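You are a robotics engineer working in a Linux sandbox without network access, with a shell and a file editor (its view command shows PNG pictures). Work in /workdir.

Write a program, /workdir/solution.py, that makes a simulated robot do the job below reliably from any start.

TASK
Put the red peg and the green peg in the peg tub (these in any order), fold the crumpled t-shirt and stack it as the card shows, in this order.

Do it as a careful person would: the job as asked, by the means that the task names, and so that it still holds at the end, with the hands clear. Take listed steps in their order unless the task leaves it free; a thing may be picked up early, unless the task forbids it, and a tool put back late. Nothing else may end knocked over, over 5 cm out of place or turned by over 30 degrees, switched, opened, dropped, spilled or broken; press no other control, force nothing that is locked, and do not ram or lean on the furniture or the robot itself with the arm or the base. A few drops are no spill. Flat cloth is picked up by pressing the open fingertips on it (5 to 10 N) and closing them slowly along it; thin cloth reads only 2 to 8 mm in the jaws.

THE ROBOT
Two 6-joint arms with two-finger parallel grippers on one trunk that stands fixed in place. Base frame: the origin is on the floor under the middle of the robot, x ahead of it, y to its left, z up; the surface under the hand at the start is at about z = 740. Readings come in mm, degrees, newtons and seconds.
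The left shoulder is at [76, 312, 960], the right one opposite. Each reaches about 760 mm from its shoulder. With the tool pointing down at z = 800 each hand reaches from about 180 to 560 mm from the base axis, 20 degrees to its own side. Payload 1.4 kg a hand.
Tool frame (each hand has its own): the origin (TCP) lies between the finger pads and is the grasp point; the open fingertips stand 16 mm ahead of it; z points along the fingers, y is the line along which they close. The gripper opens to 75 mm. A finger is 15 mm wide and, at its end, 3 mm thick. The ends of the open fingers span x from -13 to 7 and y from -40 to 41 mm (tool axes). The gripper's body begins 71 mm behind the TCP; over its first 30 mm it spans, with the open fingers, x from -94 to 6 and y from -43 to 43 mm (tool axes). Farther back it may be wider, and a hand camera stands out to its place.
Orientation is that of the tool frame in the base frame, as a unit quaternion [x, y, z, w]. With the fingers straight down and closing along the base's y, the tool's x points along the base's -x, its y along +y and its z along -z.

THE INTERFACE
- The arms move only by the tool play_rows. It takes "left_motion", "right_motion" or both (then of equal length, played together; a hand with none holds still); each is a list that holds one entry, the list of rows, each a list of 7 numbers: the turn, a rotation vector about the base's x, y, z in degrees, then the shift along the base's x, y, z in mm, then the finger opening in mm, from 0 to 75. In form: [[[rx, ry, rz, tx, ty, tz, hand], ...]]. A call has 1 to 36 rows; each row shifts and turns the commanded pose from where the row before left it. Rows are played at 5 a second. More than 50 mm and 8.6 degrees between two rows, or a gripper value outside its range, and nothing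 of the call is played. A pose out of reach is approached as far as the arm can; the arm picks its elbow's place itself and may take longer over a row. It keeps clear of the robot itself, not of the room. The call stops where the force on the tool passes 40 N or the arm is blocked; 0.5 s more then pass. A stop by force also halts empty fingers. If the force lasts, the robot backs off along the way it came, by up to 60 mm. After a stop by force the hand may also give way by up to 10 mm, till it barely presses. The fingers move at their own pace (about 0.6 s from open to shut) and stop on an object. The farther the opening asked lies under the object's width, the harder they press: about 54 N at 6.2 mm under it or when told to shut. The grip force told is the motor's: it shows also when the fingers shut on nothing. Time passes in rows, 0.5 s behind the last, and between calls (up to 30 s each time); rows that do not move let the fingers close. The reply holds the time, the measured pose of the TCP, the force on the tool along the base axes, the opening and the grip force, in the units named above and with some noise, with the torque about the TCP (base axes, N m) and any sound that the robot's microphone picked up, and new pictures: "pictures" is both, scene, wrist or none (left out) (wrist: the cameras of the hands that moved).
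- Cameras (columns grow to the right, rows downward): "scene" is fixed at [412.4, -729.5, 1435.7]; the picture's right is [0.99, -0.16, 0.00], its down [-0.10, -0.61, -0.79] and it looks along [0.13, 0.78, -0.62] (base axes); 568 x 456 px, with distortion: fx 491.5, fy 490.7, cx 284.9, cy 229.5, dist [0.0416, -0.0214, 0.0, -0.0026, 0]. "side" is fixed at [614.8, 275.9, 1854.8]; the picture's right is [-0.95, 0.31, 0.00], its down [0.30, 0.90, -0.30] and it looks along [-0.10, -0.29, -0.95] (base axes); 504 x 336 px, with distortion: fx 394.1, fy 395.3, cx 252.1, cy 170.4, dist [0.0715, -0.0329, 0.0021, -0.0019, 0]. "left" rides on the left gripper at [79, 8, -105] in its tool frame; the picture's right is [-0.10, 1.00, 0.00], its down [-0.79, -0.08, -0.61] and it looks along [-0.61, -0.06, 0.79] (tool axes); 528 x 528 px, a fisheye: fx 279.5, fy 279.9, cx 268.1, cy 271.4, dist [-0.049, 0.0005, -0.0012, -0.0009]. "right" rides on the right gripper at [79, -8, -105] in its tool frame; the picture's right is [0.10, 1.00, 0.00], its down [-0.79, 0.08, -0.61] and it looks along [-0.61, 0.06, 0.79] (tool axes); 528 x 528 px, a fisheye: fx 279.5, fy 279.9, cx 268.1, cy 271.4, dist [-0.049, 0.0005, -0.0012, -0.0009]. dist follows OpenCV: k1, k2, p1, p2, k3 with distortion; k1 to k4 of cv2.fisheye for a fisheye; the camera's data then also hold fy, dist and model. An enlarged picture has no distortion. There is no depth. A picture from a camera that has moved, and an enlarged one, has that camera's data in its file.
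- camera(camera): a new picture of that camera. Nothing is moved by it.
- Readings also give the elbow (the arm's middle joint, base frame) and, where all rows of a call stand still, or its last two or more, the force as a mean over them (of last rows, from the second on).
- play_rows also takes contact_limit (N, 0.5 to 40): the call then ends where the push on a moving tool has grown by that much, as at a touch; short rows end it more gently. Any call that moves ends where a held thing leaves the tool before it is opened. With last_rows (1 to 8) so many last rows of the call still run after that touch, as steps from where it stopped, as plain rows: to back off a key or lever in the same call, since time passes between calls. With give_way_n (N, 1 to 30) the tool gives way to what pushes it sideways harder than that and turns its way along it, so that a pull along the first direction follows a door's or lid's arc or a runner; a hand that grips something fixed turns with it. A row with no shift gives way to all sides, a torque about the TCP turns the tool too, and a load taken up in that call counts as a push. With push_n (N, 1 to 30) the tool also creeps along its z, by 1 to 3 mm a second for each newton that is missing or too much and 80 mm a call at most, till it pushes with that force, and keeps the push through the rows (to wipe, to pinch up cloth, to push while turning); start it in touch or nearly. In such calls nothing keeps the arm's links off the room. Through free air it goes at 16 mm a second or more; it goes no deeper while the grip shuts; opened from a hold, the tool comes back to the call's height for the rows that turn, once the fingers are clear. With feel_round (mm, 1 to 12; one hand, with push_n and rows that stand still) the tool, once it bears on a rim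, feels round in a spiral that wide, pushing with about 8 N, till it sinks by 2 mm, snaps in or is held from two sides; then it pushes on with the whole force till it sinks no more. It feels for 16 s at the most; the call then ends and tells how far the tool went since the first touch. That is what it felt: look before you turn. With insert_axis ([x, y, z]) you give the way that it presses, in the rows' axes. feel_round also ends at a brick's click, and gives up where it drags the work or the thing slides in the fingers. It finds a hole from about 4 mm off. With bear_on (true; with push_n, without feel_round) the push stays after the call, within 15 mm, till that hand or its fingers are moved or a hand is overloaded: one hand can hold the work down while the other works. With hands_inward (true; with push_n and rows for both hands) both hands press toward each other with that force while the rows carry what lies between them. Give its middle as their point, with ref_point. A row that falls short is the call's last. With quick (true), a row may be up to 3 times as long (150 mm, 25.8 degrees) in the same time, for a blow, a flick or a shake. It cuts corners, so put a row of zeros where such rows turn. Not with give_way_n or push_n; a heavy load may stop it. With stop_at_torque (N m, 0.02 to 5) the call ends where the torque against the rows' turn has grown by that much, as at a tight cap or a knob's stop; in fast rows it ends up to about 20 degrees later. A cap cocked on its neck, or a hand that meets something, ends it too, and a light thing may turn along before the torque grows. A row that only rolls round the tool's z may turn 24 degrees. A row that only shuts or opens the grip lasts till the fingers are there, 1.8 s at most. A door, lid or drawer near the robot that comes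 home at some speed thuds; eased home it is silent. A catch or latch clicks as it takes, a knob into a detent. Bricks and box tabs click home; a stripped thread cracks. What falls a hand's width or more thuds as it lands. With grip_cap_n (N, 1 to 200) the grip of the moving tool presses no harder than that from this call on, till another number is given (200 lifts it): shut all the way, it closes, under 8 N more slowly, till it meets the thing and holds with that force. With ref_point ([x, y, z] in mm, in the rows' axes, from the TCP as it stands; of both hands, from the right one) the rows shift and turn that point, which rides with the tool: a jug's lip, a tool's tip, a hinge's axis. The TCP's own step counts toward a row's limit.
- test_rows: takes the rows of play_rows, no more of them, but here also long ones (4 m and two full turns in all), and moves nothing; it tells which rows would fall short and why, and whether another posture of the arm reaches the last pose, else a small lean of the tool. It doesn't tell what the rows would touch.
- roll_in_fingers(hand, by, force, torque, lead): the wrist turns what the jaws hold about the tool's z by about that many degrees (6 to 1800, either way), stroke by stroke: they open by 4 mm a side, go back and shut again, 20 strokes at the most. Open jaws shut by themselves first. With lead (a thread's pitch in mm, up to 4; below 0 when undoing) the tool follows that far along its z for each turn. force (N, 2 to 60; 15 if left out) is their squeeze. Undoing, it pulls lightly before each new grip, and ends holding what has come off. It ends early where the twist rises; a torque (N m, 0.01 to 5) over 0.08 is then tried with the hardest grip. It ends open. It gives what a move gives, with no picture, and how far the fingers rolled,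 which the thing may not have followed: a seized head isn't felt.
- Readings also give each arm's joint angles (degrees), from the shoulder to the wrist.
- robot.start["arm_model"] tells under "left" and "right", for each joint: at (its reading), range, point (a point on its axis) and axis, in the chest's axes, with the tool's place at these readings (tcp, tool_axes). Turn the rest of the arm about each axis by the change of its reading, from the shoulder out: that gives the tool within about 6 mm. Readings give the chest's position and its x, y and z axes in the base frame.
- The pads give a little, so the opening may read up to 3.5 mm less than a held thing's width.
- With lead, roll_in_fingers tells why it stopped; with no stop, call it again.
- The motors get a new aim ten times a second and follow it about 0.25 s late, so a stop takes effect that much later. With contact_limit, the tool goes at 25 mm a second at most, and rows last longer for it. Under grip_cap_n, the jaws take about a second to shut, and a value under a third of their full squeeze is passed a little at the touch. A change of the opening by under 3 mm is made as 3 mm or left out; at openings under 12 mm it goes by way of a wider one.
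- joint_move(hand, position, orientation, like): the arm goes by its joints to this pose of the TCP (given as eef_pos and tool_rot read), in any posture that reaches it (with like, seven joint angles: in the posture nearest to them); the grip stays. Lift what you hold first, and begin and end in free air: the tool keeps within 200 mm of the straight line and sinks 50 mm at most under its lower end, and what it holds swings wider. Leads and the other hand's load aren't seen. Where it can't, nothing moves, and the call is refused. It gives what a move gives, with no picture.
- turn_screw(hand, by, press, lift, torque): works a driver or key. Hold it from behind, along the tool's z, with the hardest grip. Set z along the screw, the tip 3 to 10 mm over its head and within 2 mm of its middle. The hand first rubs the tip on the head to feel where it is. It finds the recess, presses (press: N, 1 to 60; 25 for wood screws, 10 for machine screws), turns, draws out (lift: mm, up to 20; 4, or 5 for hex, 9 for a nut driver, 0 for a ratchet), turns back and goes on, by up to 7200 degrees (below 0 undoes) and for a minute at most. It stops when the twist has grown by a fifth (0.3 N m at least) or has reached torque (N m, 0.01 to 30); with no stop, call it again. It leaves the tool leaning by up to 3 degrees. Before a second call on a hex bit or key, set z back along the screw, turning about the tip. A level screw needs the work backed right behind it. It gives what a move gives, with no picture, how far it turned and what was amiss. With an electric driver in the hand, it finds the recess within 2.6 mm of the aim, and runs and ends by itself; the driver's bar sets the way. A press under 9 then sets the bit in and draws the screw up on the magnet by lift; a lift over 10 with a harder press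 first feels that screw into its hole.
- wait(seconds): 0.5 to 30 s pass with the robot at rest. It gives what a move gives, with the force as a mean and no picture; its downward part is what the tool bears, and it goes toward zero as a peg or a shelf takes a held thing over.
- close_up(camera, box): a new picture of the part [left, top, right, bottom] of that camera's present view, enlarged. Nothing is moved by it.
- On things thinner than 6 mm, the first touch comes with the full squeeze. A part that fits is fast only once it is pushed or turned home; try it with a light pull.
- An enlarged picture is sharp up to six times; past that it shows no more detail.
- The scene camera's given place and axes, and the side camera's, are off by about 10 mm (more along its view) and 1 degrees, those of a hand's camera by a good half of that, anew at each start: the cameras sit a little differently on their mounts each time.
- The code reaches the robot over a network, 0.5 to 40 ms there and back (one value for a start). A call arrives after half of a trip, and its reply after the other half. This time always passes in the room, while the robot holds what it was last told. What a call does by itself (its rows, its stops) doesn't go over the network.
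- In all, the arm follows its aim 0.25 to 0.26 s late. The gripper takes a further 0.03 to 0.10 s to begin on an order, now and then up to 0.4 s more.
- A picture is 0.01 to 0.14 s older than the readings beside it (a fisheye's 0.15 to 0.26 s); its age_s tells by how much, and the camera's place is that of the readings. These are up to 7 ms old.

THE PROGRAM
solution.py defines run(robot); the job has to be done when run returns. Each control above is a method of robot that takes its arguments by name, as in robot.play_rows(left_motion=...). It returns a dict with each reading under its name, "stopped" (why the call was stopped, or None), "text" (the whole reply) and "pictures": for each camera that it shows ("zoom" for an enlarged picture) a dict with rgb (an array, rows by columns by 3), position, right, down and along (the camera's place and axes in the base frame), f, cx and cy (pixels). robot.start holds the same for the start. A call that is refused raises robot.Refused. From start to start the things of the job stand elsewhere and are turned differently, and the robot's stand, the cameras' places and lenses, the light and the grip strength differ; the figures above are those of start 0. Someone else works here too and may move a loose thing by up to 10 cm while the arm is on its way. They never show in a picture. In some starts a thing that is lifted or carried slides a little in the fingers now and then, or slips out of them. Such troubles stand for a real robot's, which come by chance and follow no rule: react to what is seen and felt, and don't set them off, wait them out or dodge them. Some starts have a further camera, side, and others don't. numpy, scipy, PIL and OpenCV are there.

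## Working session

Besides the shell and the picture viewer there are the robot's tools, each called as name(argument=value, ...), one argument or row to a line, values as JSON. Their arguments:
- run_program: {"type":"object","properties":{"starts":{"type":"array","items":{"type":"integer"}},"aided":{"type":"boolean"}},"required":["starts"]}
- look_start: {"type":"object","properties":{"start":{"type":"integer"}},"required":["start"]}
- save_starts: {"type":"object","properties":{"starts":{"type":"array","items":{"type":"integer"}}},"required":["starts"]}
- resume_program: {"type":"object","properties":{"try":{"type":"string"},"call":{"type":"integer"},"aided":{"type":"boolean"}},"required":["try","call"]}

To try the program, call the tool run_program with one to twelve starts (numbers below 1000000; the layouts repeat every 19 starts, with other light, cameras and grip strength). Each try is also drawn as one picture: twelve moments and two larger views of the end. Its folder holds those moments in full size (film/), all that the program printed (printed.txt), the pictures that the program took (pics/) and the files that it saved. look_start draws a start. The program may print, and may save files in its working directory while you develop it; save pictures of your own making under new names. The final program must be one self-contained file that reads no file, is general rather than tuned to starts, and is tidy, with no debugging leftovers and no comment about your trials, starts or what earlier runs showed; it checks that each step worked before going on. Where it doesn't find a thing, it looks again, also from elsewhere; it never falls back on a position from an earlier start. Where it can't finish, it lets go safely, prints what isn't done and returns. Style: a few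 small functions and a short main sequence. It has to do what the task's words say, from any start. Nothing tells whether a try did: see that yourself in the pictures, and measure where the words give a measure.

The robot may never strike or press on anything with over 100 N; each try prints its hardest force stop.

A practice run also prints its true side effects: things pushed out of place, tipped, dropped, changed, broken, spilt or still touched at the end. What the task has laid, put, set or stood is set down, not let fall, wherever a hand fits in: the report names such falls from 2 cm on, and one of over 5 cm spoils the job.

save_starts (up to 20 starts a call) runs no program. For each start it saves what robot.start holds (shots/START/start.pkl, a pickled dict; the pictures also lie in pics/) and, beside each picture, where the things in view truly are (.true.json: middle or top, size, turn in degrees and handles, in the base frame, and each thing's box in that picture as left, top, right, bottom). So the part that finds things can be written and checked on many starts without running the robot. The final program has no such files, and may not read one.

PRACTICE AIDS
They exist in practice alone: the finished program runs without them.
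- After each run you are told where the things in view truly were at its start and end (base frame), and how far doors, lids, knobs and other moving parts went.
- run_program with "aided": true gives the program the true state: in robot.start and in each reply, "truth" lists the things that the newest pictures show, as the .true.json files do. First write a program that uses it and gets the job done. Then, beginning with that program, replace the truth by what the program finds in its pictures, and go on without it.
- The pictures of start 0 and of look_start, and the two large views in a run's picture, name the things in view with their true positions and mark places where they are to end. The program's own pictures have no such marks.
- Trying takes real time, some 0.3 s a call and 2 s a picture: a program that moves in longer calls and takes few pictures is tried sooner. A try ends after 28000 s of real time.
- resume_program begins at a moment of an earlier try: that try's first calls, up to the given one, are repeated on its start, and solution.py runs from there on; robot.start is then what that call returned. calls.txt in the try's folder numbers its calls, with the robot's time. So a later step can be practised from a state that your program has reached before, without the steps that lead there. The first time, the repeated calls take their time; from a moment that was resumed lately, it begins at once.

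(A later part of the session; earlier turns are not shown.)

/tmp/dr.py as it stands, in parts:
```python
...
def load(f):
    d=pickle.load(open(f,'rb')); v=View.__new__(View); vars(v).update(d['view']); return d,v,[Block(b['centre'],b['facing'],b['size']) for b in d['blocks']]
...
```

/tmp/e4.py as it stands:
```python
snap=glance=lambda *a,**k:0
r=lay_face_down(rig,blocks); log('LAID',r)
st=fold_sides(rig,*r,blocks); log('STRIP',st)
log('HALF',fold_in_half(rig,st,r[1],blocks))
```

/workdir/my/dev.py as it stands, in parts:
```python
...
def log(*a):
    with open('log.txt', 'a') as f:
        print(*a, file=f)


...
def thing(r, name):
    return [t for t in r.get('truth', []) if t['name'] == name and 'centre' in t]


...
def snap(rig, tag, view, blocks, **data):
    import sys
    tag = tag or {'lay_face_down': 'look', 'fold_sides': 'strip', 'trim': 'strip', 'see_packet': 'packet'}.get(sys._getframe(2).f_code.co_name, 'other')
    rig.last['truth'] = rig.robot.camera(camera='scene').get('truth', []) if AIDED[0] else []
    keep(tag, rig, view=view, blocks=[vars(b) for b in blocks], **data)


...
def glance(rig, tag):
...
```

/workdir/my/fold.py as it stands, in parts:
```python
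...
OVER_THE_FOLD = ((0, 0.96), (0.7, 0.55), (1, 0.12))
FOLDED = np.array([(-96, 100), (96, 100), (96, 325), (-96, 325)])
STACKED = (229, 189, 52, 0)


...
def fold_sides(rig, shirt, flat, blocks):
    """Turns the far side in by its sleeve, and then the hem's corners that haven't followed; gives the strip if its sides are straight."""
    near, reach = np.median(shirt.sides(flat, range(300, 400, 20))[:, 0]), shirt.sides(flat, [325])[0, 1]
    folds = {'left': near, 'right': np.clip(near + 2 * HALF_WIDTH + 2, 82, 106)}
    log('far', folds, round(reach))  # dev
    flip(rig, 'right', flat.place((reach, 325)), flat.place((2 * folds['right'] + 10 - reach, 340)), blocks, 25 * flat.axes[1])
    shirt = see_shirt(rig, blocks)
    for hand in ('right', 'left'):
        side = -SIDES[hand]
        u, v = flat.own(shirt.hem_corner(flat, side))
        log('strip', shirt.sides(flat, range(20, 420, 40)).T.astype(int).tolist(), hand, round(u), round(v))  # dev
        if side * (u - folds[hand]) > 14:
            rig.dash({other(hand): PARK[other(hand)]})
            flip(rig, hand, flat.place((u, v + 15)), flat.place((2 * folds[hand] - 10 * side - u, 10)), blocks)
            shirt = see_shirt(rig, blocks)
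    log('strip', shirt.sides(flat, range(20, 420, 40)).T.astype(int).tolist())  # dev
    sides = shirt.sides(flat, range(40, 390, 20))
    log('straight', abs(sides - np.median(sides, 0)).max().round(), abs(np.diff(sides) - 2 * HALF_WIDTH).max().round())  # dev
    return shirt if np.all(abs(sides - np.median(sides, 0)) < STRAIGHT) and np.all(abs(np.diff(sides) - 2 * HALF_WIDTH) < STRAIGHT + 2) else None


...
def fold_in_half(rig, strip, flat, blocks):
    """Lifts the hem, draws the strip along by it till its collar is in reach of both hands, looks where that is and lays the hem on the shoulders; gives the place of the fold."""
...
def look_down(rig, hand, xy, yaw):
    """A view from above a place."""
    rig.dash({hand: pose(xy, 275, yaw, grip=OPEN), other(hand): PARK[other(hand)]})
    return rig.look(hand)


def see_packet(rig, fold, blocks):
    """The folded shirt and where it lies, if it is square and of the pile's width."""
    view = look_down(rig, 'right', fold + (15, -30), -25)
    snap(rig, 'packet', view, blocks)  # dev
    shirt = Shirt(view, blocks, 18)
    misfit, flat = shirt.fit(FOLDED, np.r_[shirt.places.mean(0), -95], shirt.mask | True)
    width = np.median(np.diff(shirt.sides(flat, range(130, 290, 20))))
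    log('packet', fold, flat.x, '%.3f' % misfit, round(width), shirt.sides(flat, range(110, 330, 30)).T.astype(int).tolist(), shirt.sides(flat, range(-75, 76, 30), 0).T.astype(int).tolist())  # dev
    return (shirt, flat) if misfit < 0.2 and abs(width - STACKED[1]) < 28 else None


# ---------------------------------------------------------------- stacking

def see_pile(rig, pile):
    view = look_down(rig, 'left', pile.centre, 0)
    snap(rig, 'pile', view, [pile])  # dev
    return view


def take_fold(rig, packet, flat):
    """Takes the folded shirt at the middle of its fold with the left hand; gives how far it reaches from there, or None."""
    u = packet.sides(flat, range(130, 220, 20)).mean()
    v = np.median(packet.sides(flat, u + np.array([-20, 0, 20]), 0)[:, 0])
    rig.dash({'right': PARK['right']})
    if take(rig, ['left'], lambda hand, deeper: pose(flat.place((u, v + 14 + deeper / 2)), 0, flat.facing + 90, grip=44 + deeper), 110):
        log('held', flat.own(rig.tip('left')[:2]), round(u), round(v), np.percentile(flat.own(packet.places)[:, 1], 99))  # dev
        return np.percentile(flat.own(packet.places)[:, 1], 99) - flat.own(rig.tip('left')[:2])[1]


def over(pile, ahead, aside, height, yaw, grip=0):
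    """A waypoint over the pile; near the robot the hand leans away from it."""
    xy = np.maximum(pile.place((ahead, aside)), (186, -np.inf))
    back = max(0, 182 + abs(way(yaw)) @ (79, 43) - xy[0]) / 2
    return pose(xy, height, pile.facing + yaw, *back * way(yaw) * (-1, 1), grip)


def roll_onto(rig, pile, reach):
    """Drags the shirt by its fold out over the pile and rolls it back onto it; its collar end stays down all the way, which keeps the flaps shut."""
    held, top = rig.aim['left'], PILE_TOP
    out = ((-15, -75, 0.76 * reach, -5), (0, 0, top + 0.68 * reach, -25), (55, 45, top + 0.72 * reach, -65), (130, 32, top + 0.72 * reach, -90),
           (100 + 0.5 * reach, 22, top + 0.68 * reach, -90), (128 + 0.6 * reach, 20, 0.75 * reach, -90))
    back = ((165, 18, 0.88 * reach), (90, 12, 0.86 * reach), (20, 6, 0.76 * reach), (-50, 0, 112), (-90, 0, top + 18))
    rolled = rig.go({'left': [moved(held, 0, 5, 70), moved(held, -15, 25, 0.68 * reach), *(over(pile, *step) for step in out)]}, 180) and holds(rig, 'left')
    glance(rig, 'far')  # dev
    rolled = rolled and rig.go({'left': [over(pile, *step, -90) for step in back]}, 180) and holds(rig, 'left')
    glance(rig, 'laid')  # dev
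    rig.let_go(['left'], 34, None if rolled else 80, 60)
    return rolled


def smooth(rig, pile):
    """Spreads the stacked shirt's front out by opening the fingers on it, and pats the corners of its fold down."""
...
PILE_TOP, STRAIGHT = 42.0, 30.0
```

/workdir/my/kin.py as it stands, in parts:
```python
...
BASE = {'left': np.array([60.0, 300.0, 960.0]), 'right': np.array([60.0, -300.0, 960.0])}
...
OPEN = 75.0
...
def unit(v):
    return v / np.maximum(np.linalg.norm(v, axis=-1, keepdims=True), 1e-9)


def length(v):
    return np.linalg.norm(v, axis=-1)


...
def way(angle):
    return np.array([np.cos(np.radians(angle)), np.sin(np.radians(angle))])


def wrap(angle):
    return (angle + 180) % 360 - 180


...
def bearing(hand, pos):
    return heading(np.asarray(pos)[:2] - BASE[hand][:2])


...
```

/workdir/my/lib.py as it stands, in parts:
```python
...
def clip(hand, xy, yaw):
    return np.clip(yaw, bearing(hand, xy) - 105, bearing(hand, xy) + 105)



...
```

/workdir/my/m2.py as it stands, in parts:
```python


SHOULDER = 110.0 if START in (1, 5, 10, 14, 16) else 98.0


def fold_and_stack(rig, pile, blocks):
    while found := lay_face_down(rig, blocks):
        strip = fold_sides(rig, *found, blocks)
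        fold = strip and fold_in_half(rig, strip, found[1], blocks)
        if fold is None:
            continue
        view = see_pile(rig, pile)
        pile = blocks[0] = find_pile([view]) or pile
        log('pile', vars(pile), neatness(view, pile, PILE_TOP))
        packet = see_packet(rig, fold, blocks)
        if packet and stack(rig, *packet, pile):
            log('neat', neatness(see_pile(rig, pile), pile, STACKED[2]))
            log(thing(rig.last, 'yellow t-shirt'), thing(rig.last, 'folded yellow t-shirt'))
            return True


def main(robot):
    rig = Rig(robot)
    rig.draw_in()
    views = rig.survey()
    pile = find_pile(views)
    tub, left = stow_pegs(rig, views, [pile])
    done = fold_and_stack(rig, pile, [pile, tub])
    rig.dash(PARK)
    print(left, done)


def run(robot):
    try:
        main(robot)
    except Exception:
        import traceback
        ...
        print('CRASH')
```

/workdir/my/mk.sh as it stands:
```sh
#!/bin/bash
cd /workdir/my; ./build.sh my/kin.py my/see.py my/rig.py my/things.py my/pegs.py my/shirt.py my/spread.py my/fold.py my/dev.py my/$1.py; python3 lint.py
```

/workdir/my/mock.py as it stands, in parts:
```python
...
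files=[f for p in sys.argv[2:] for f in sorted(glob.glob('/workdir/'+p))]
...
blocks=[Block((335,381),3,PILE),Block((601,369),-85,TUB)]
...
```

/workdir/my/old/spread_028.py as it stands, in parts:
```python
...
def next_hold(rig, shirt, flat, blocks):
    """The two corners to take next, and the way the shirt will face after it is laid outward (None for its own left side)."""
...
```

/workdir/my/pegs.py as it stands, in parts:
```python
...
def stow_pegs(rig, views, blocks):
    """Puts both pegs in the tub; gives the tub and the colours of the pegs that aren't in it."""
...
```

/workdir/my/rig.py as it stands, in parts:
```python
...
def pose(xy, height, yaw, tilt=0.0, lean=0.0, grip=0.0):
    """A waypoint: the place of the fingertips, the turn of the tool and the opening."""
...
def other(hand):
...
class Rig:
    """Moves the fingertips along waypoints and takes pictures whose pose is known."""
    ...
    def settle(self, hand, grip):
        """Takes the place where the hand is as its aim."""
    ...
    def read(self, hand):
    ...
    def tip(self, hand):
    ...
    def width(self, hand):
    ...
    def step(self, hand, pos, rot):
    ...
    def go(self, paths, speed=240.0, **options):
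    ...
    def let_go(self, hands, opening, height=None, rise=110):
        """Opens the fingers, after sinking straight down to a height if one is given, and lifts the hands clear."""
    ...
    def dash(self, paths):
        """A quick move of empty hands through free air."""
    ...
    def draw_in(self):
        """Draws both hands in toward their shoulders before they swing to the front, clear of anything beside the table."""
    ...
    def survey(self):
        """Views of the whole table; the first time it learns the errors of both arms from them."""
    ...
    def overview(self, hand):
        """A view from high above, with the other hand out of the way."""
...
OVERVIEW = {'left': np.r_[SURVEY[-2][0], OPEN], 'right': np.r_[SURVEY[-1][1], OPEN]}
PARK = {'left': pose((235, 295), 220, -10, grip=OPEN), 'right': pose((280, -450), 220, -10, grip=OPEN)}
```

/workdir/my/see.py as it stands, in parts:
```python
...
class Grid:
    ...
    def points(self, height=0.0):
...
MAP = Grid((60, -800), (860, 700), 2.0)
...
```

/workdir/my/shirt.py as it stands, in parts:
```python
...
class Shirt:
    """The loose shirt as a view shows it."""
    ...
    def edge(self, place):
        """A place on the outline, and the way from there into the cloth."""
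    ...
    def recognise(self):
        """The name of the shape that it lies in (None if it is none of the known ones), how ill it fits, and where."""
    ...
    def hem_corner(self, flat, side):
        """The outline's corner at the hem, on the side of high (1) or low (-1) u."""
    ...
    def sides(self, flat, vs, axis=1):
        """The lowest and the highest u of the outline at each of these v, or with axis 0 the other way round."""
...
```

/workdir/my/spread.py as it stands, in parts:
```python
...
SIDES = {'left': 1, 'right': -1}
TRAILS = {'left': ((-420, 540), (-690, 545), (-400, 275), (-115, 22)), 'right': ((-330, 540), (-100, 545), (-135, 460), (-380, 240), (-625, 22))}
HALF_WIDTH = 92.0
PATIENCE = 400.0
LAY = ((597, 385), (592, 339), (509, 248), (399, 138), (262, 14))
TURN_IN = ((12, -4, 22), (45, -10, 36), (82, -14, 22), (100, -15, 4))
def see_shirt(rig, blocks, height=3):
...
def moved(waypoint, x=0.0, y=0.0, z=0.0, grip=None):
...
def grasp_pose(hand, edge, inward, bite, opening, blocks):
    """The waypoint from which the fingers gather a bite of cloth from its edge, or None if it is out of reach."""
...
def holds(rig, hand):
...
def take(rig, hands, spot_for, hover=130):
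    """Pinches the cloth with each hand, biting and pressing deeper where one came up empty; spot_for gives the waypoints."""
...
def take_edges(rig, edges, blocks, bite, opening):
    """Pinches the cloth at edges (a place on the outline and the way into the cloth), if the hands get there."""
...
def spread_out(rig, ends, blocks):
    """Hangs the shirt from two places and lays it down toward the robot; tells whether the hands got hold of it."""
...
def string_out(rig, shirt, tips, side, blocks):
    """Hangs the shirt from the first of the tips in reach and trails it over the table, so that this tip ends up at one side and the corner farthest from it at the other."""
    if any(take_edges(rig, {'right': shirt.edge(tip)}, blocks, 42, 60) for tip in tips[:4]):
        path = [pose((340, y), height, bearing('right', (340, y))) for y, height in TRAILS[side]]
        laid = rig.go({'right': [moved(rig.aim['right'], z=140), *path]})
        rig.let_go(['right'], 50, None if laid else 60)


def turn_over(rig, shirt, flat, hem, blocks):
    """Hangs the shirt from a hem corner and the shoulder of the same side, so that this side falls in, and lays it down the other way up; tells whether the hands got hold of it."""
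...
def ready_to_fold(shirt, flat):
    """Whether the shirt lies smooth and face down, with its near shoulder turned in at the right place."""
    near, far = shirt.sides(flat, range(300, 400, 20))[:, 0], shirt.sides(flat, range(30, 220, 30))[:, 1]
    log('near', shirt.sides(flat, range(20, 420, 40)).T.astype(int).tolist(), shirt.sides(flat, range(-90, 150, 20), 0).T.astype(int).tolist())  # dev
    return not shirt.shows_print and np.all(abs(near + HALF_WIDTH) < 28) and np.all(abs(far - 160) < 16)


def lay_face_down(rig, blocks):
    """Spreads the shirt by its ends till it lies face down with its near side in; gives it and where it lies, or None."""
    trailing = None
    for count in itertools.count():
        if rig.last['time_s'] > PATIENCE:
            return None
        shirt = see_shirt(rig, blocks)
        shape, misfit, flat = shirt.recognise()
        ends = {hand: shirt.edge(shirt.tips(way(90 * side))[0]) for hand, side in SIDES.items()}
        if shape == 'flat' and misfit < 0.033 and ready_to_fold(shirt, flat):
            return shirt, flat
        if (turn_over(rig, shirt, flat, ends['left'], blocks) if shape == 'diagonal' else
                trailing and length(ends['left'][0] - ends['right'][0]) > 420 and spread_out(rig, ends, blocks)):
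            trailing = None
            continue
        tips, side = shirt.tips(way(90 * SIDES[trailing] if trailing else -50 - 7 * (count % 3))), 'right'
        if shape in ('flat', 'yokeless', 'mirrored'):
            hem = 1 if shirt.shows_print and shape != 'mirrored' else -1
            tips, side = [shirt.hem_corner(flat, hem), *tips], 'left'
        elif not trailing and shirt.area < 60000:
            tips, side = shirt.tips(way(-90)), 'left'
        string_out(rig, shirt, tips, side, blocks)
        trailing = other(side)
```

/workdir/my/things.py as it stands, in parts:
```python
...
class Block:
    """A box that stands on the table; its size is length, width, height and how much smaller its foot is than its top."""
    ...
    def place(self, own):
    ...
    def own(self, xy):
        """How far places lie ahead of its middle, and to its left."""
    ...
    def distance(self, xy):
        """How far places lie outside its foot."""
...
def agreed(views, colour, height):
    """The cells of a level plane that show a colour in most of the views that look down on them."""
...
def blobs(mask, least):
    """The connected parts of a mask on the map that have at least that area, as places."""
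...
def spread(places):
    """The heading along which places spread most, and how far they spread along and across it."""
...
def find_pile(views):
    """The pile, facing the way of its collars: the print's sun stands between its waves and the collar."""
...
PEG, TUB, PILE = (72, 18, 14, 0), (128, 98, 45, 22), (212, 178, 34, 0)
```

```bash
cd /workdir; python3 - <<'E'
def sub(p,pairs):
    s=open(p).read()
    for a,b in pairs:
        assert s.count(a)==1,(p,a,s.count(a))
        s=s.replace(a,b)
    open(p,'w').write(s)
sub('my/spread.py',[
("HALF_WIDTH = 92.0\nPATIENCE = 400.0\n","HALF_WIDTH, SHOULDER = 92.0, 110.0\n"),
('''and the corner farthest from it at the other."""
    if any(take_edges(rig, {'right': shirt.edge(tip)}, blocks, 42, 60) for tip in tips[:4]):
        path = [pose((340, y), height, bearing('right', (340, y))) for y, height in TRAILS[side]]
        laid = rig.go({'right': [moved(rig.aim['right'], z=140), *path]})
        rig.let_go(['right'], 50, None if laid else 60)
''','''and the corner farthest from it at the other; tells whether the hand got hold of it."""
    if not any(take_edges(rig, {'right': shirt.edge(tip)}, blocks, 42, 60) for tip in tips[:4]):
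        return False
    path = [pose((340, y), height, bearing('right', (340, y))) for y, height in TRAILS[side]]
    laid = rig.go({'right': [moved(rig.aim['right'], z=140), *path]})
    rig.let_go(['right'], 50, None if laid else 60)
    return True
'''),
("np.all(abs(near + HALF_WIDTH) < 28)","np.all(abs(near + HALF_WIDTH + 1) < 23)"),
])
s=open('my/spread.py').read()
s=s[:s.index('def lay_face_down')]+'''def next_hold(shirt, shape, flat, trailing, count):
    """The tips to string the shirt out by, the best first, and the side to take that tip to; the aim is a hem corner at the left and the opposite sleeve at the right."""
    tips = shirt.tips(way(90 * SIDES[trailing] if trailing else -50 - 7 * (count % 3)))
    if shape in ('yokeless', 'flat' if shirt.shows_print else 'mirrored'):
        return [shirt.hem_corner(flat, 1 if shirt.shows_print else -1), *tips], 'left'
    if not trailing and shirt.area < 60000:
        return shirt.tips(way(-90)), 'left'
    return tips, 'right'


def lay_face_down(rig, blocks):
    """Spreads the shirt by its ends till it lies face down with its near side in; gives it and where it lies, or None if it isn't to be had."""
    trailing, count = None, 0
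    while rig.last['time_s'] < PATIENCE and (shirt := see_shirt(rig, blocks)).area > LEAST_AREA:
        shape, misfit, flat = shirt.recognise()
        if shape == 'flat' and misfit < 0.033 and ready_to_fold(shirt, flat):
            return shirt, flat
        ends = {hand: shirt.edge(shirt.tips(way(90 * side))[0]) for hand, side in SIDES.items()}
        tips, side = next_hold(shirt, shape, flat, trailing, count := count + 1)
        if (turn_over(rig, shirt, flat, ends['left'], blocks) if shape == 'diagonal' else
                trailing and length(ends['left'][0] - ends['right'][0]) > 420 and spread_out(rig, ends, blocks)):
            trailing = None
        elif string_out(rig, shirt, tips, side, blocks):
            trailing = other(side)
        else:
            return None
'''
s=s.replace("HALF_WIDTH, SHOULDER = 92.0, 110.0\n","HALF_WIDTH, SHOULDER = 92.0, 110.0\nLEAST_AREA = 18000.0\nPATIENCE = 900.0\n")
open('my/spread.py','w').write(s)

sub('my/fold.py',[
("FOLDED = np.array([(-96, 100), (96, 100), (96, 325), (-96, 325)])\nSTACKED = (229, 189, 52, 0)\n","FOLDED = np.array([(-96, 100), (96, 100), (96, 325), (-96, 325)])\nSTRIP_WIDTH = 178.0\n"),
("near, reach = np.median(shirt.sides(flat, range(300, 400, 20))[:, 0]), shirt.sides(flat, [325])[0, 1]","near, reach = np.median(shirt.sides(flat, range(160, 300, 20))[:, 0]), shirt.sides(flat, [325])[0, 1]"),
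("np.clip(near + 2 * HALF_WIDTH + 2, 82, 106)","np.clip(near + STRIP_WIDTH + 4, 82, 98)"),
("abs(np.diff(sides) - 2 * HALF_WIDTH).max().round()","abs(np.diff(sides) - STRIP_WIDTH).max().round()"),
("< STRAIGHT) and np.all(abs(np.diff(sides) - 2 * HALF_WIDTH) < STRAIGHT + 2) else None","< 26) and np.all(abs(np.diff(sides) - STRIP_WIDTH) < 28) else None"),
("    shirt = Shirt(view, blocks, 18)\n","    shirt = Shirt(view, blocks, 18)\n    if shirt.area < LEAST_AREA:\n        return None\n"),
("abs(width - STACKED[1]) < 28","abs(width - STRIP_WIDTH - 10) < 24"),
])
s=open('my/fold.py').read()
s=s[:s.index('# ---------------------------------------------------------------- stacking')]+'''# ---------------------------------------------------------------- stacking

PILE_TOP = 42.0
STACKED = (229, 189, 52, 0)
SUN = (-2, 4)
STROKE = ((95, 4, 220), (46, 4, 100), (47.2, OPEN, 6.5), (48.4, OPEN, 6.5), (49.6, OPEN, 6.5), (95, OPEN, 200))
PAT = ((100, 20, 220), (34, 20, 80), (100, 20, 200))
SMOOTHING = ((-55, 0, 0, STROKE), (5, 0, 0, STROKE), (60, 0, 0, STROKE), *((ahead, aside, -90, PAT) for ahead, aside in ((-90, -70), (-90, 70), (-96, 28), (-96, -28), (-50, -74), (-50, 74))))


def see_pile(rig, pile):
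    view = look_down(rig, 'left', pile.centre, 0)
    snap(rig, 'pile', view, [pile])  # dev
    return view


def print_on(view, pile, height):
    """Where the sun and the waves of the topmost print lie, in the pile's axes."""
    found = ([own for own in map(pile.own, blobs(agreed([view], colour, height), 600)) if length(own.mean(0)) < 125] for colour in ('red', 'teal'))
    return [max(blots, key=len, default=np.empty((0, 2))) for blots in found]


def take_fold(rig, packet, flat):
    """Takes the folded shirt at the middle of its fold with the left hand; gives how far it reaches from there, or None."""
    u = packet.sides(flat, range(130, 220, 20)).mean()
    v = np.median(packet.sides(flat, u + np.array([-20, 0, 20]), 0)[:, 0])
    rig.dash({'right': PARK['right']})
    if take(rig, ['left'], lambda hand, deeper: pose(flat.place((u, v + 14 + deeper / 2)), 0, flat.facing + 90, grip=44 + deeper), 110):
        log('held', flat.own(rig.tip('left')[:2]), round(u), round(v), np.percentile(flat.own(packet.places)[:, 1], 99))  # dev
        return np.percentile(flat.own(packet.places)[:, 1], 99) - flat.own(rig.tip('left')[:2])[1]


def over(pile, ahead, aside, height, yaw, grip=0):
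    """A waypoint over the pile; near the robot the hand leans away from it."""
    xy = np.maximum(pile.place((ahead, aside)), (186, -np.inf))
    back = max(0, 182 + abs(way(yaw)) @ (79, 43) - xy[0]) / 2
    return pose(xy, height, pile.facing + yaw, *back * way(yaw) * (-1, 1), grip)


def roll_onto(rig, pile, reach):
    """Drags the shirt by its fold out over the pile and rolls it back onto it; its collar end stays down all the way, which keeps the flaps shut."""
    held, top = rig.aim['left'], PILE_TOP
    out = ((-15, -75, 0.76 * reach, -5), (0, 0, top + 0.68 * reach, -25), (55, 40, top + 0.72 * reach, -65), (130, 26, top + 0.72 * reach, -90),
           (100 + 0.5 * reach, 16, top + 0.68 * reach, -90), (128 + 0.6 * reach, 14, 0.75 * reach, -90))
    back = ((165, 12, 0.88 * reach), (90, 7, 0.86 * reach), (20, 3, 0.76 * reach), (-55, -1, 112), (101 - reach, -2, top + 18))
    rolled = rig.go({'left': [moved(held, 0, 5, 70), moved(held, -15, 25, 0.68 * reach), *(over(pile, *step) for step in out)]}, 180) and holds(rig, 'left')
    glance(rig, 'far')  # dev
    rolled = rolled and rig.go({'left': [over(pile, *step, -90) for step in back]}, 180) and holds(rig, 'left')
    glance(rig, 'laid')  # dev
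    rig.let_go(['left'], 34, None if rolled else 80, 60)
    return rolled


def smooth(rig, pile):
    """Spreads the stacked shirt's front out by opening the fingers on it, and pats its fold down."""
    for ahead, aside, yaw, steps in SMOOTHING:
        if not rig.go({'left': [over(pile, ahead, aside, height, yaw, grip) for height, grip, _ in steps]}, [step[2] for step in steps]):
            rig.let_go(['left'], 20, rise=60)
        glance(rig, 'smooth') if ahead >= 60 or steps is PAT else 0  # dev


def lies_square(view, pile):
    """Whether the shirt covers the pile edge on edge, with its print, and so its collar, straight and in the middle."""
    sun, waves = print_on(view, pile, STACKED[2])
    if not len(sun) or not len(waves):
        return False
    cloth = pile.own(min(blobs(agreed([view], 'cloth', STACKED[2]), 600), key=lambda places: length(places - pile.centre).min()))
    low, high = np.percentile(cloth - (3, 1), (0.2, 99.8), 0)
    overhang = np.array([-low, high]) - np.array(STACKED[:2]) / 2
    log('over', overhang.round().tolist(), 'sun', sun.mean(0) - SUN, 'skew', round(wrap(2 * spread(waves)[0] + 180) / 2))  # dev
    return overhang.max() < 15 and overhang.sum(0).max() < 18 and length(sun.mean(0) - SUN) < 17 and abs(wrap(2 * spread(waves)[0] + 180)) < 2 * 6


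def stack(rig, fold, blocks):
    """Turns the folded shirt over onto the pile and smooths it till its print is as wide as a flat one; tells whether it lies neatly there, or None if it wasn't taken."""
    view = see_pile(rig, blocks[0])
    pile = blocks[0] = find_pile([view]) or blocks[0]
    flat_waves = len(print_on(view, pile, PILE_TOP)[1])
    packet = see_packet(rig, fold, blocks)
    reach = packet and take_fold(rig, *packet)
    if not reach:
        return None
    if not roll_onto(rig, pile, reach):
        return False
    lies_square(see_pile(rig, pile), pile)  # dev
    for least in (1.13, 1.08):
        smooth(rig, pile)
        view = see_pile(rig, pile)
        log('smooth', lies_square(view, pile), '%.2f' % (len(print_on(view, pile, STACKED[2])[1]) / flat_waves))  # dev
        log(thing(rig.last, 'yellow t-shirt'), thing(rig.last, 'folded yellow t-shirt'))  # dev
        if len(print_on(view, pile, STACKED[2])[1]) >= least * flat_waves:
            return lies_square(view, pile)
    return False


def fetch(rig, blocks):
    """Brings the shirt from the pile, or from beside it, to the free part of the table; tells whether the hand got hold of it."""
    pile = blocks[0]
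    beside = agreed([see_pile(rig, pile)], 'yellow', 15) & (pile.distance(MAP.points()[..., :2]) > 45) & (MAP.points()[..., 0] < 600)
    spot = over(pile, -75, 0, PILE_TOP + 8, -90, 50)
    if (places := max(blobs(beside, 6000), key=len, default=None)) is not None:
        xy = places[length(places - BASE['left'][:2]).argsort()[len(places) // 8]]
        spot = grasp_pose('left', *(xy, unit(places.mean(0) - xy)), 40, 60, blocks)
    log('fetch', places is not None and len(places) * 4, spot)  # dev
    if spot is None or not take(rig, ['left'], lambda hand, deeper: moved(spot, grip=spot[6] + deeper / 2)):
        return False
    laid = rig.go({'left': [moved(spot, z=150), *(pose((x, y), height, bearing('left', (x, y))) for x, y, height in ((340, spot[1], 380), (330, -120, 380), (300, -200, 40)))]})
    glance(rig, 'fetched')  # dev
    rig.let_go(['left'], 50, None if laid else 80)
    return True
'''
open('my/fold.py','w').write(s)
open('my/m2.py','w').write('''

# ---------------------------------------------------------------- the job

LAST_ROUND = 300.0


def fold_and_stack(rig, blocks):
    """Folds and stacks the shirt, and begins anew wherever a step comes out badly; gives what isn't done, or None."""
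    while rig.last['time_s'] < PATIENCE:
        found = lay_face_down(rig, blocks)
        strip = found and fold_sides(rig, *found, blocks)
        fold = strip and fold_in_half(rig, strip, found[1], blocks)
        neat = None if fold is None else stack(rig, fold, blocks)
        if neat:
            return None
        if neat is not None and rig.last['time_s'] > PATIENCE - LAST_ROUND:
            return "the t-shirt is folded, but doesn't lie neatly on the pile"
        if (neat is not None or not found) and not (rig.last['time_s'] < PATIENCE and fetch(rig, blocks)):
            break
    return "the t-shirt isn't folded and stacked"


def do_job(rig):
    """Gives what isn't done, or None."""
    rig.draw_in()
    views = rig.survey()
    pile = find_pile(views) or find_pile(rig.survey())
    tub, left = stow_pegs(rig, views, [pile] if pile else [])
    if left:
        return f"not in the tub: {' and '.join(left)} peg; the t-shirt isn't folded and stacked"
    if not pile:
        return "the pile wasn't found, so the t-shirt isn't folded and stacked"
    return fold_and_stack(rig, [pile, tub])


def run(robot):
    rig = Rig(robot)
    try:
        undone = do_job(rig)
    except robot.Refused as refusal:
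        undone = f'the job was broken off, as a move was refused ({refusal})'
        for hand in BASE:
            rig.settle(hand, rig.width(hand) * (rig.width(hand) > 20))
            rig.let_go([hand], 40, 80 if holds(rig, hand) else None)
    rig.dash(PARK)
    print(f'Not done: {undone}.' if undone else 'Done.')
''')
E
my/mk.sh m2
```

```text
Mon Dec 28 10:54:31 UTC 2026
unused: ['START', 'CALLS', 'restore']
lines 1251
```

```bash
cd /workdir; python3 - <<'E'
p='my/fold.py'; s=open(p).read()
s=s.replace("grasp_pose('left', *(xy, unit(places.mean(0) - xy)), 40, 60, blocks)","grasp_pose('left', xy, unit(places.mean(0) - xy), 40, 60, blocks)").replace("/ flat_waves))  # dev","/ max(1, flat_waves)))  # dev")
open(p,'w').write(s)
E
my/mk.sh m2; cat > /tmp/e5.py <<'E'
snap=glance=lambda *a,**k:0
for s in (1,5,10,13,14,16,18):
    g=lambda p: sorted(glob.glob('/workdir/runs/051_start%d/k*_%s.pkl'%(s,p)))
    P=g('pile'); files[:]=[P[0],g('packet')[0],P[1],P[2],P[2]]
    d=pickle.load(open(P[-1],'rb')); blocks=[Block(d['blocks'][0]['centre'],d['blocks'][0]['facing'],PILE)]
    log('CASE',s); rig.dash(PARK)
    log('RESULT',stack(rig,np.array([385,-70]),blocks))
    files[:]=[P[2]]; log('FETCH',fetch(rig,blocks))
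    files[:]=[P[0]]; log('FETCH',fetch(rig,blocks)); rig.overview.__func__
    rig.dash({'left': PARK['left'], 'right': OVERVIEW['right']})
E
python3 my/mock.py "$(cat /tmp/e5.py)"; grep -E "^(CASE|RESULT|FETCH|fetch|over|smooth)|SLACK|GAP" /tmp/mock_start16/log.txt | cut -c1-250
```

```text
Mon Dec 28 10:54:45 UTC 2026
unused: ['START', 'CALLS', 'restore']
lines 1251
CASE 1
over [[-97.0, -71.0], [-82.0, -70.0]] sun [12.7 -2.5] skew 2
over [[-101.0, -83.0], [-77.0, -58.0]] sun [16.6  9.7] skew 5
smooth False 1.16
over [[-101.0, -83.0], [-77.0, -58.0]] sun [16.6  9.7] skew 5
RESULT False
fetch False [209.2 244.  790.  -79.4  -0.   -7.9  50. ]
FETCH True
fetch 45640 [372.9 -99.6 740.   18.1   0.    0.   60. ]
FETCH True
CASE 5
over [[-86.0, -66.0], [-95.0, -78.0]] sun [ 1.  -9.8] skew 4
over [[-86.0, -66.0], [-98.0, -76.0]] sun [-0.9 -7.9] skew 2
smooth True 1.17
over [[-86.0, -66.0], [-98.0, -76.0]] sun [-0.9 -7.9] skew 2
RESULT True
fetch False [206.1  62.2 790.  -84.8  -0.   -9.5  50. ]
FETCH True
fetch 41788 [ 308.8 -148.8  740.  -111.     5.     0.    60. ]
FETCH True
CASE 10
over [[1.0, 5.0], [-8.0, -4.0]] sun [-10.6 -25.7] skew 2
over [[-71.0, -51.0], [-112.0, -94.0]] sun [-14.8 -23.8] skew -2
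smooth False 1.10
over [[-71.0, -51.0], [-112.0, -94.0]] sun [-14.8 -23.8] skew -2
smooth False 1.10
over [[-71.0, -51.0], [-112.0, -94.0]] sun [-14.8 -23.8] skew -2
RESULT False
fetch False [257.5  60.5 790.  -90.4  -0.   -0.   50. ]
FETCH True
fetch 37896 [ 308.6 -143.1  740.  -130.7    0.     0.    60. ]
FETCH True
CASE 13
over [[-97.0, -60.0], [-84.0, -85.0]] sun [ 12.1 -15.2] skew 1
over [[-93.0, -78.0], [-87.0, -65.0]] sun [8.4 3. ] skew 1
smooth True 1.17
over [[-93.0, -78.0], [-87.0, -65.0]] sun [8.4 3. ] skew 1
RESULT True
fetch False [201.2 144.7 790.  -88.1  -0.  -11.9  50. ]
FETCH True
fetch 41416 [ 295.3 -137.6  740.  -111.7    0.     0.    60. ]
FETCH True
CASE 14
over [[-108.0, -69.0], [-72.0, -75.0]] sun [23.2 -6.4] skew 1
over [[-111.0, -82.0], [-72.0, -61.0]] sun [23.8  7.6] skew 1
smooth False 1.20
over [[-111.0, -82.0], [-72.0, -61.0]] sun [23.8  7.6] skew 1
RESULT False
fetch False [262.1 215.  790.  -88.5  -0.   -0.   50. ]
FETCH True
fetch 43144 [373.  -95.9 740.   18.3   0.    0.   60. ]
FETCH True
CASE 16
over [[-96.0, -64.0], [-88.0, -82.0]] sun [ 10.2 -12.2] skew 0
over [[-95.0, -85.0], [-87.0, -58.0]] sun [ 8.7 11.2] skew 2
smooth True 1.05
over [[-95.0, -85.0], [-87.0, -58.0]] sun [ 8.7 11.2] skew 2
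smooth True 1.05
RESULT False
fetch False [257.7 376.2 790.  -86.9  -0.   -0.   50. ]
FETCH True
fetch 39872 [377.2 -83.9 740.   -0.4   0.    0.   60. ]
FETCH True
CASE 18
over [[-105.0, -64.0], [-76.0, -79.0]] sun [20.1 -9.9] skew 4
over [[-104.0, -74.0], [-76.0, -69.0]] sun [19.1 -0.6] skew 5
smooth False 1.17
over [[-104.0, -74.0], [-76.0, -69.0]] sun [19.1 -0.6] skew 5
RESULT False
fetch False [260.  170.4 790.  -90.8  -0.   -0.   50. ]
FETCH True
fetch 40416 [ 281.4 -147.4  740.  -123.7    0.     0.    60. ]
FETCH True
```

```bash
cd /workdir; python3 - <<'E'
p='my/fold.py'; s=open(p).read()
a=s[s.index("    if not len(sun) or not len(waves):"):s.index("    overhang = np.array")]
s=s.replace(a,'''    cloth = min(map(pile.own, blobs(agreed([view], 'cloth', STACKED[2]), LEAST_AREA)), key=lambda own: length(own.mean(0)), default=[])
    if not (len(sun) and len(waves) and len(cloth)):
        return False
    low, high = np.percentile(cloth - (3, 1), (0.2, 99.8), 0)
''')
open(p,'w').write(s)
E
my/mk.sh m2; python3 my/mock.py "$(cat /tmp/e5.py)"; grep -E "^(CASE|RESULT|over|smooth)|SLACK|GAP" /tmp/mock_start16/log.txt | cut -c1-250;  python3 my/mock.py "$(cat /tmp/e4.py)" 'runs/051_start14/k0[1-9]_*.pkl'; grep -v "^  \[" /tmp/mock_start16/log.txt | cut -c1-120 | tail -22; cat > /tmp/e6.py <<'E'
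snap=glance=lambda *a,**k:0
import itertools
G=glob.glob
files[:]=sorted(G('/workdir/runs/051_start14/k0[1-8]_*.pkl'))+G('/workdir/runs/051_start14/k09*')+G('/workdir/runs/051_start14/k10*')+G('/workdir/runs/051_start14/k1[34]*')+G('/workdir/runs/051_start14/k14*')+sorted(G('/workdir/runs/051_start7/k*_look.pkl'))
blocks[0]=Block((337,217),1.5,PILE)
log('END',fold_and_stack(rig,blocks))
E
python3 my/mock.py "$(cat /tmp/e6.py)"; grep -E "^(fit|fetch|smooth|END|turn)" /tmp/mock_start16/log.txt | cut -c1-100
```

```text
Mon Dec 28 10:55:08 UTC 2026
unused: ['START', 'CALLS', 'restore']
lines 1251
CASE 1
over [[-5.0, 4.0], [4.0, 17.0]] sun [12.7 -2.5] skew 2
over [[-4.0, 2.0], [10.0, 23.0]] sun [16.6  9.7] skew 5
smooth False 1.16
over [[-4.0, 2.0], [10.0, 23.0]] sun [16.6  9.7] skew 5
RESULT False
CASE 5
over [[-4.0, 5.0], [2.0, 11.0]] sun [ 1.  -9.8] skew 4
over [[-3.0, 7.0], [1.0, 14.0]] sun [-0.9 -7.9] skew 2
smooth False 1.17
over [[-3.0, 7.0], [1.0, 14.0]] sun [-0.9 -7.9] skew 2
RESULT False
CASE 10
over [[1.0, 5.0], [-8.0, -4.0]] sun [-10.6 -25.7] skew 2
over [[11.0, 6.0], [-13.0, -2.0]] sun [-14.8 -23.8] skew -2
smooth False 1.10
over [[11.0, 6.0], [-13.0, -2.0]] sun [-14.8 -23.8] skew -2
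smooth False 1.10
over [[11.0, 6.0], [-13.0, -2.0]] sun [-14.8 -23.8] skew -2
RESULT False
CASE 13
over [[-10.0, 4.0], [4.0, -1.0]] sun [ 12.1 -15.2] skew 1
over [[-2.0, -3.0], [4.0, 10.0]] sun [8.4 3. ] skew 1
smooth True 1.17
over [[-2.0, -3.0], [4.0, 10.0]] sun [8.4 3. ] skew 1
RESULT True
CASE 14
over [[-12.0, -3.0], [12.0, 6.0]] sun [23.2 -6.4] skew 1
over [[-10.0, -7.0], [16.0, 15.0]] sun [23.8  7.6] skew 1
smooth False 1.20
over [[-10.0, -7.0], [16.0, 15.0]] sun [23.8  7.6] skew 1
RESULT False
CASE 16
over [[-2.0, 14.0], [8.0, 1.0]] sun [ 10.2 -12.2] skew 0
over [[7.0, 8.0], [7.0, 18.0]] sun [ 8.7 11.2] skew 2
smooth False 1.05
over [[7.0, 8.0], [7.0, 18.0]] sun [ 8.7 11.2] skew 2
smooth False 1.05
RESULT False
CASE 18
over [[-15.0, -3.0], [12.0, 6.0]] sun [20.1 -9.9] skew 4
over [[-12.0, -7.0], [14.0, 12.0]] sun [19.1 -0.6] skew 5
smooth False 1.17
over [[-12.0, -7.0], [14.0, 12.0]] sun [19.1 -0.6] skew 5
RESULT False
stretch 400 0 [-1.  1. -1.] [ 0. -0. -0.]
stretch 425 0 [-1.  1. -1.] [ 0. -0. -0.]
stretch 450 0 [-1.  1. -1.] [ 0. -0. -0.]
stretch 475 0 [-1.  1. -1.] [ 0. -0. -0.]
stretch 500 0 [-1.  1. -1.] [ 0. -0. -0.]
turn (array([ 266., -142.]), array([ 0.3, -0.9])) [ 530.2 -455.7] 500
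fit flat [ 378.7 -328.7  -99.4] 0.008 False 118464.0
near [[-105, -107, -109, -106, -104, -101, -98, -95, -95, -90], [159, 159, 159, 161, 162, 162, 204, 234, 222, 174]] [[-5
LAID (<__main__.Shirt object at 0x7fbb347db950>, <__main__.Flat object at 0x7fbb347b7930>)
far {'left': np.float64(-101.72425137688197), 'right': np.float64(82.0)} 232
can ok
pinch {'right': array([ 582.5, -474.5,  740. ,   91.5,  -10. ,    0. ,   30. ])}
strip [[-101, -106, -108, -106, -104, -101, -99, -95, -93, -87], [66, 141, 129, 118, 102, 86, 84, 88, 90, 89]] right 142
can ok
pinch {'right': array([ 539.3, -185.7,  740. ,   63.4,    0. ,    0. ,   30. ])}
strip [[-102, -105, -107, -104, -103, -101, -99, -95, -93, -87], [78, 81, 82, 83, 84, 85, 84, 84, 90, 87]] left -96 -5
strip [[-102, -105, -107, -104, -103, -101, -99, -95, -93, -87], [78, 81, 82, 83, 84, 85, 84, 84, 90, 87]]
straight 15.0 12.0
STRIP <__main__.Shirt object at 0x7fbb347e9f20>
pinch {'left': array([ 319.4, -110.1,  740. , -115. ,   12. ,    0. ,   36. ]), 'right': array([ 482.4, -137.2,  740. , 
half {'left': array([-94.3,   9. ]), 'right': array([70.9,  9. ])} [ 14.1 173.6] [ 378.7 -328.7  -99.4] [388.8 -88.6 -95
HALF [387.4 -78.1]
fit None None 0.115 False 31332.0
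fit None None 0.115 False 41980.0
fit None None 0.115 False 59392.0
fit diagonal [ 313.2 -399.4  -43.9] 0.033 True 107216.0
turn (array([ 266., -142.]), array([ 0.3, -0.9])) [ 530.2 -455.7] 500
fit flat [ 378.7 -328.7  -99.4] 0.008 False 118464.0
smooth False 1.20
fetch False [262.1 215.  790.  -88.5  -0.   -0.   50. ]
fit None None 0.115 False 31600.0
fit None None 0.115 False 48276.0
fit None None 0.115 True 61332.0
fit None None 0.115 False 80988.0
fit None None 0.115 True 60040.0
fit diagonal [ 272.6 -396.8  -44.9] 0.042 True 90860.0
turn (array([ 246., -140.]), array([ 0.4, -0.9])) [ 489.8 -458.2] 490
fit flat [ 359.7 -321.8  -96.3] 0.038 False 114060.0
fit None None 0.115 False 70600.0
fit diagonal [ 258.4 -385.6  -47.4] 0.044 False 88272.0
turn (array([ 246., -156.]), array([ 0.1, -1. ])) [ 474.4 -457.8] 494
fit flat [ 324.1 -319.6  -85.7] 0.039 False 100344.0
fit None None 0.115 False 61764.0
fit None None 0.115 False 66560.0
fit None None 0.115 False 66244.0
fit None None 0.115 False 58468.0
fit mirrored [ 318.9 -403.7   38.9] 0.039 False 104204.0
fit None None 0.115 False 49092.0
```

```bash
cd /workdir && my/mk.sh m2 && wc -l solution.py && grep -n "PATIENCE\|LAST_ROUND" solution.py && cat my/dev.py | head -60
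```

```text
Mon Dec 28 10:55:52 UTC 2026
unused: ['START', 'CALLS', 'restore']
lines 1251
1250 solution.py
772:PATIENCE = 900.0
915:    while rig.last['time_s'] < PATIENCE and (shirt := see_shirt(rig, blocks)).area > LEAST_AREA:
1208:LAST_ROUND = 300.0
1213:    while rig.last['time_s'] < PATIENCE:
1220:        if neat is not None and rig.last['time_s'] > PATIENCE - LAST_ROUND:
1222:        if (neat is not None or not found) and not (rig.last['time_s'] < PATIENCE and fetch(rig, blocks)):


# ---------------------------------------------------------------- dev helpers
import os, pickle, time
np.set_printoptions(suppress=True, linewidth=200, precision=1)
T0 = time.time()
START = int(os.getcwd().split('start')[-1].split('_')[0]) if 'start' in os.getcwd() else -1
CALLS = [0]


def log(*a):
    with open('log.txt', 'a') as f:
        print(*a, file=f)


def report(rig, rows, first):
    r = rig.last
    odd = [l for l in r['text'].split('\n') if not l.startswith(('time_s', 'left_', 'right_', 'chest', 'left joints allow', 'right joints allow'))]
    log('  [%.1f|%.0f]' % (r['time_s'], time.time() - T0), *['%s %s e%s F%s w%.1f f%.0f' % (h[0], np.round(rig.tip(h)).astype(int), np.round(-rig.step(h, *rig.read(h))[[3, 4, 5, 0, 1, 2]] * -1).astype(int) if first + 36 >= len(rows[h]) else '-', np.round(r[h + '_force']).astype(int), rig.width(h), r[h + '_finger_force']) for h in rows], *odd)


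def thing(r, name):
    return [t for t in r.get('truth', []) if t['name'] == name and 'centre' in t]


SEQ = [0]


def keep(tag, rig, **data):
    """Saves a state with the truth."""
    SEQ[0] += 1
    t = thing(rig.last, 'yellow t-shirt')
    if t:
        t = t[0]
        log('##', SEQ[0], tag, 't=%.1f' % rig.last['time_s'], 'open', t['lies_open'], 'top', t['top_z'], np.array(t['own_corners'] + [t['neck']]).astype(int).tolist())
    else:
        log('##', SEQ[0], tag, 't=%.1f' % rig.last['time_s'])
    state = {k: v for k, v in vars(rig).items() if k not in ('robot', 'last', 'table', 'hidden')}
    data = {k: (vars(v) if isinstance(v, View) else v) for k, v in data.items()}
    pickle.dump(dict(tag=tag, truth=t, time=rig.last['time_s'], state=state, **data), open('k%02d_%s.pkl' % (SEQ[0], tag), 'wb'))
    if not os.path.exists('rig.pkl'):
        pickle.dump((rig.table, rig.hidden), open('rig.pkl', 'wb'))


def restore(robot, path):
    rig = Rig(robot)
    d = pickle.load(open(path, 'rb'))
    vars(rig).update(d['state'])
    rig.table, rig.hidden = pickle.load(open(os.path.dirname(path) + '/rig.pkl', 'rb'))
    return rig, d


def snap(rig, tag, view, blocks, **data):
    import sys
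    tag = tag or {'lay_face_down': 'look', 'fold_sides': 'strip', 'trim': 'strip', 'see_packet': 'packet'}.get(sys._getframe(2).f_code.co_name, 'other')
    rig.last['truth'] = rig.robot.camera(camera='scene').get('truth', []) if AIDED[0] else []
    keep(tag, rig, view=view, blocks=[vars(b) for b in blocks], **data)


AIDED = [True]
```

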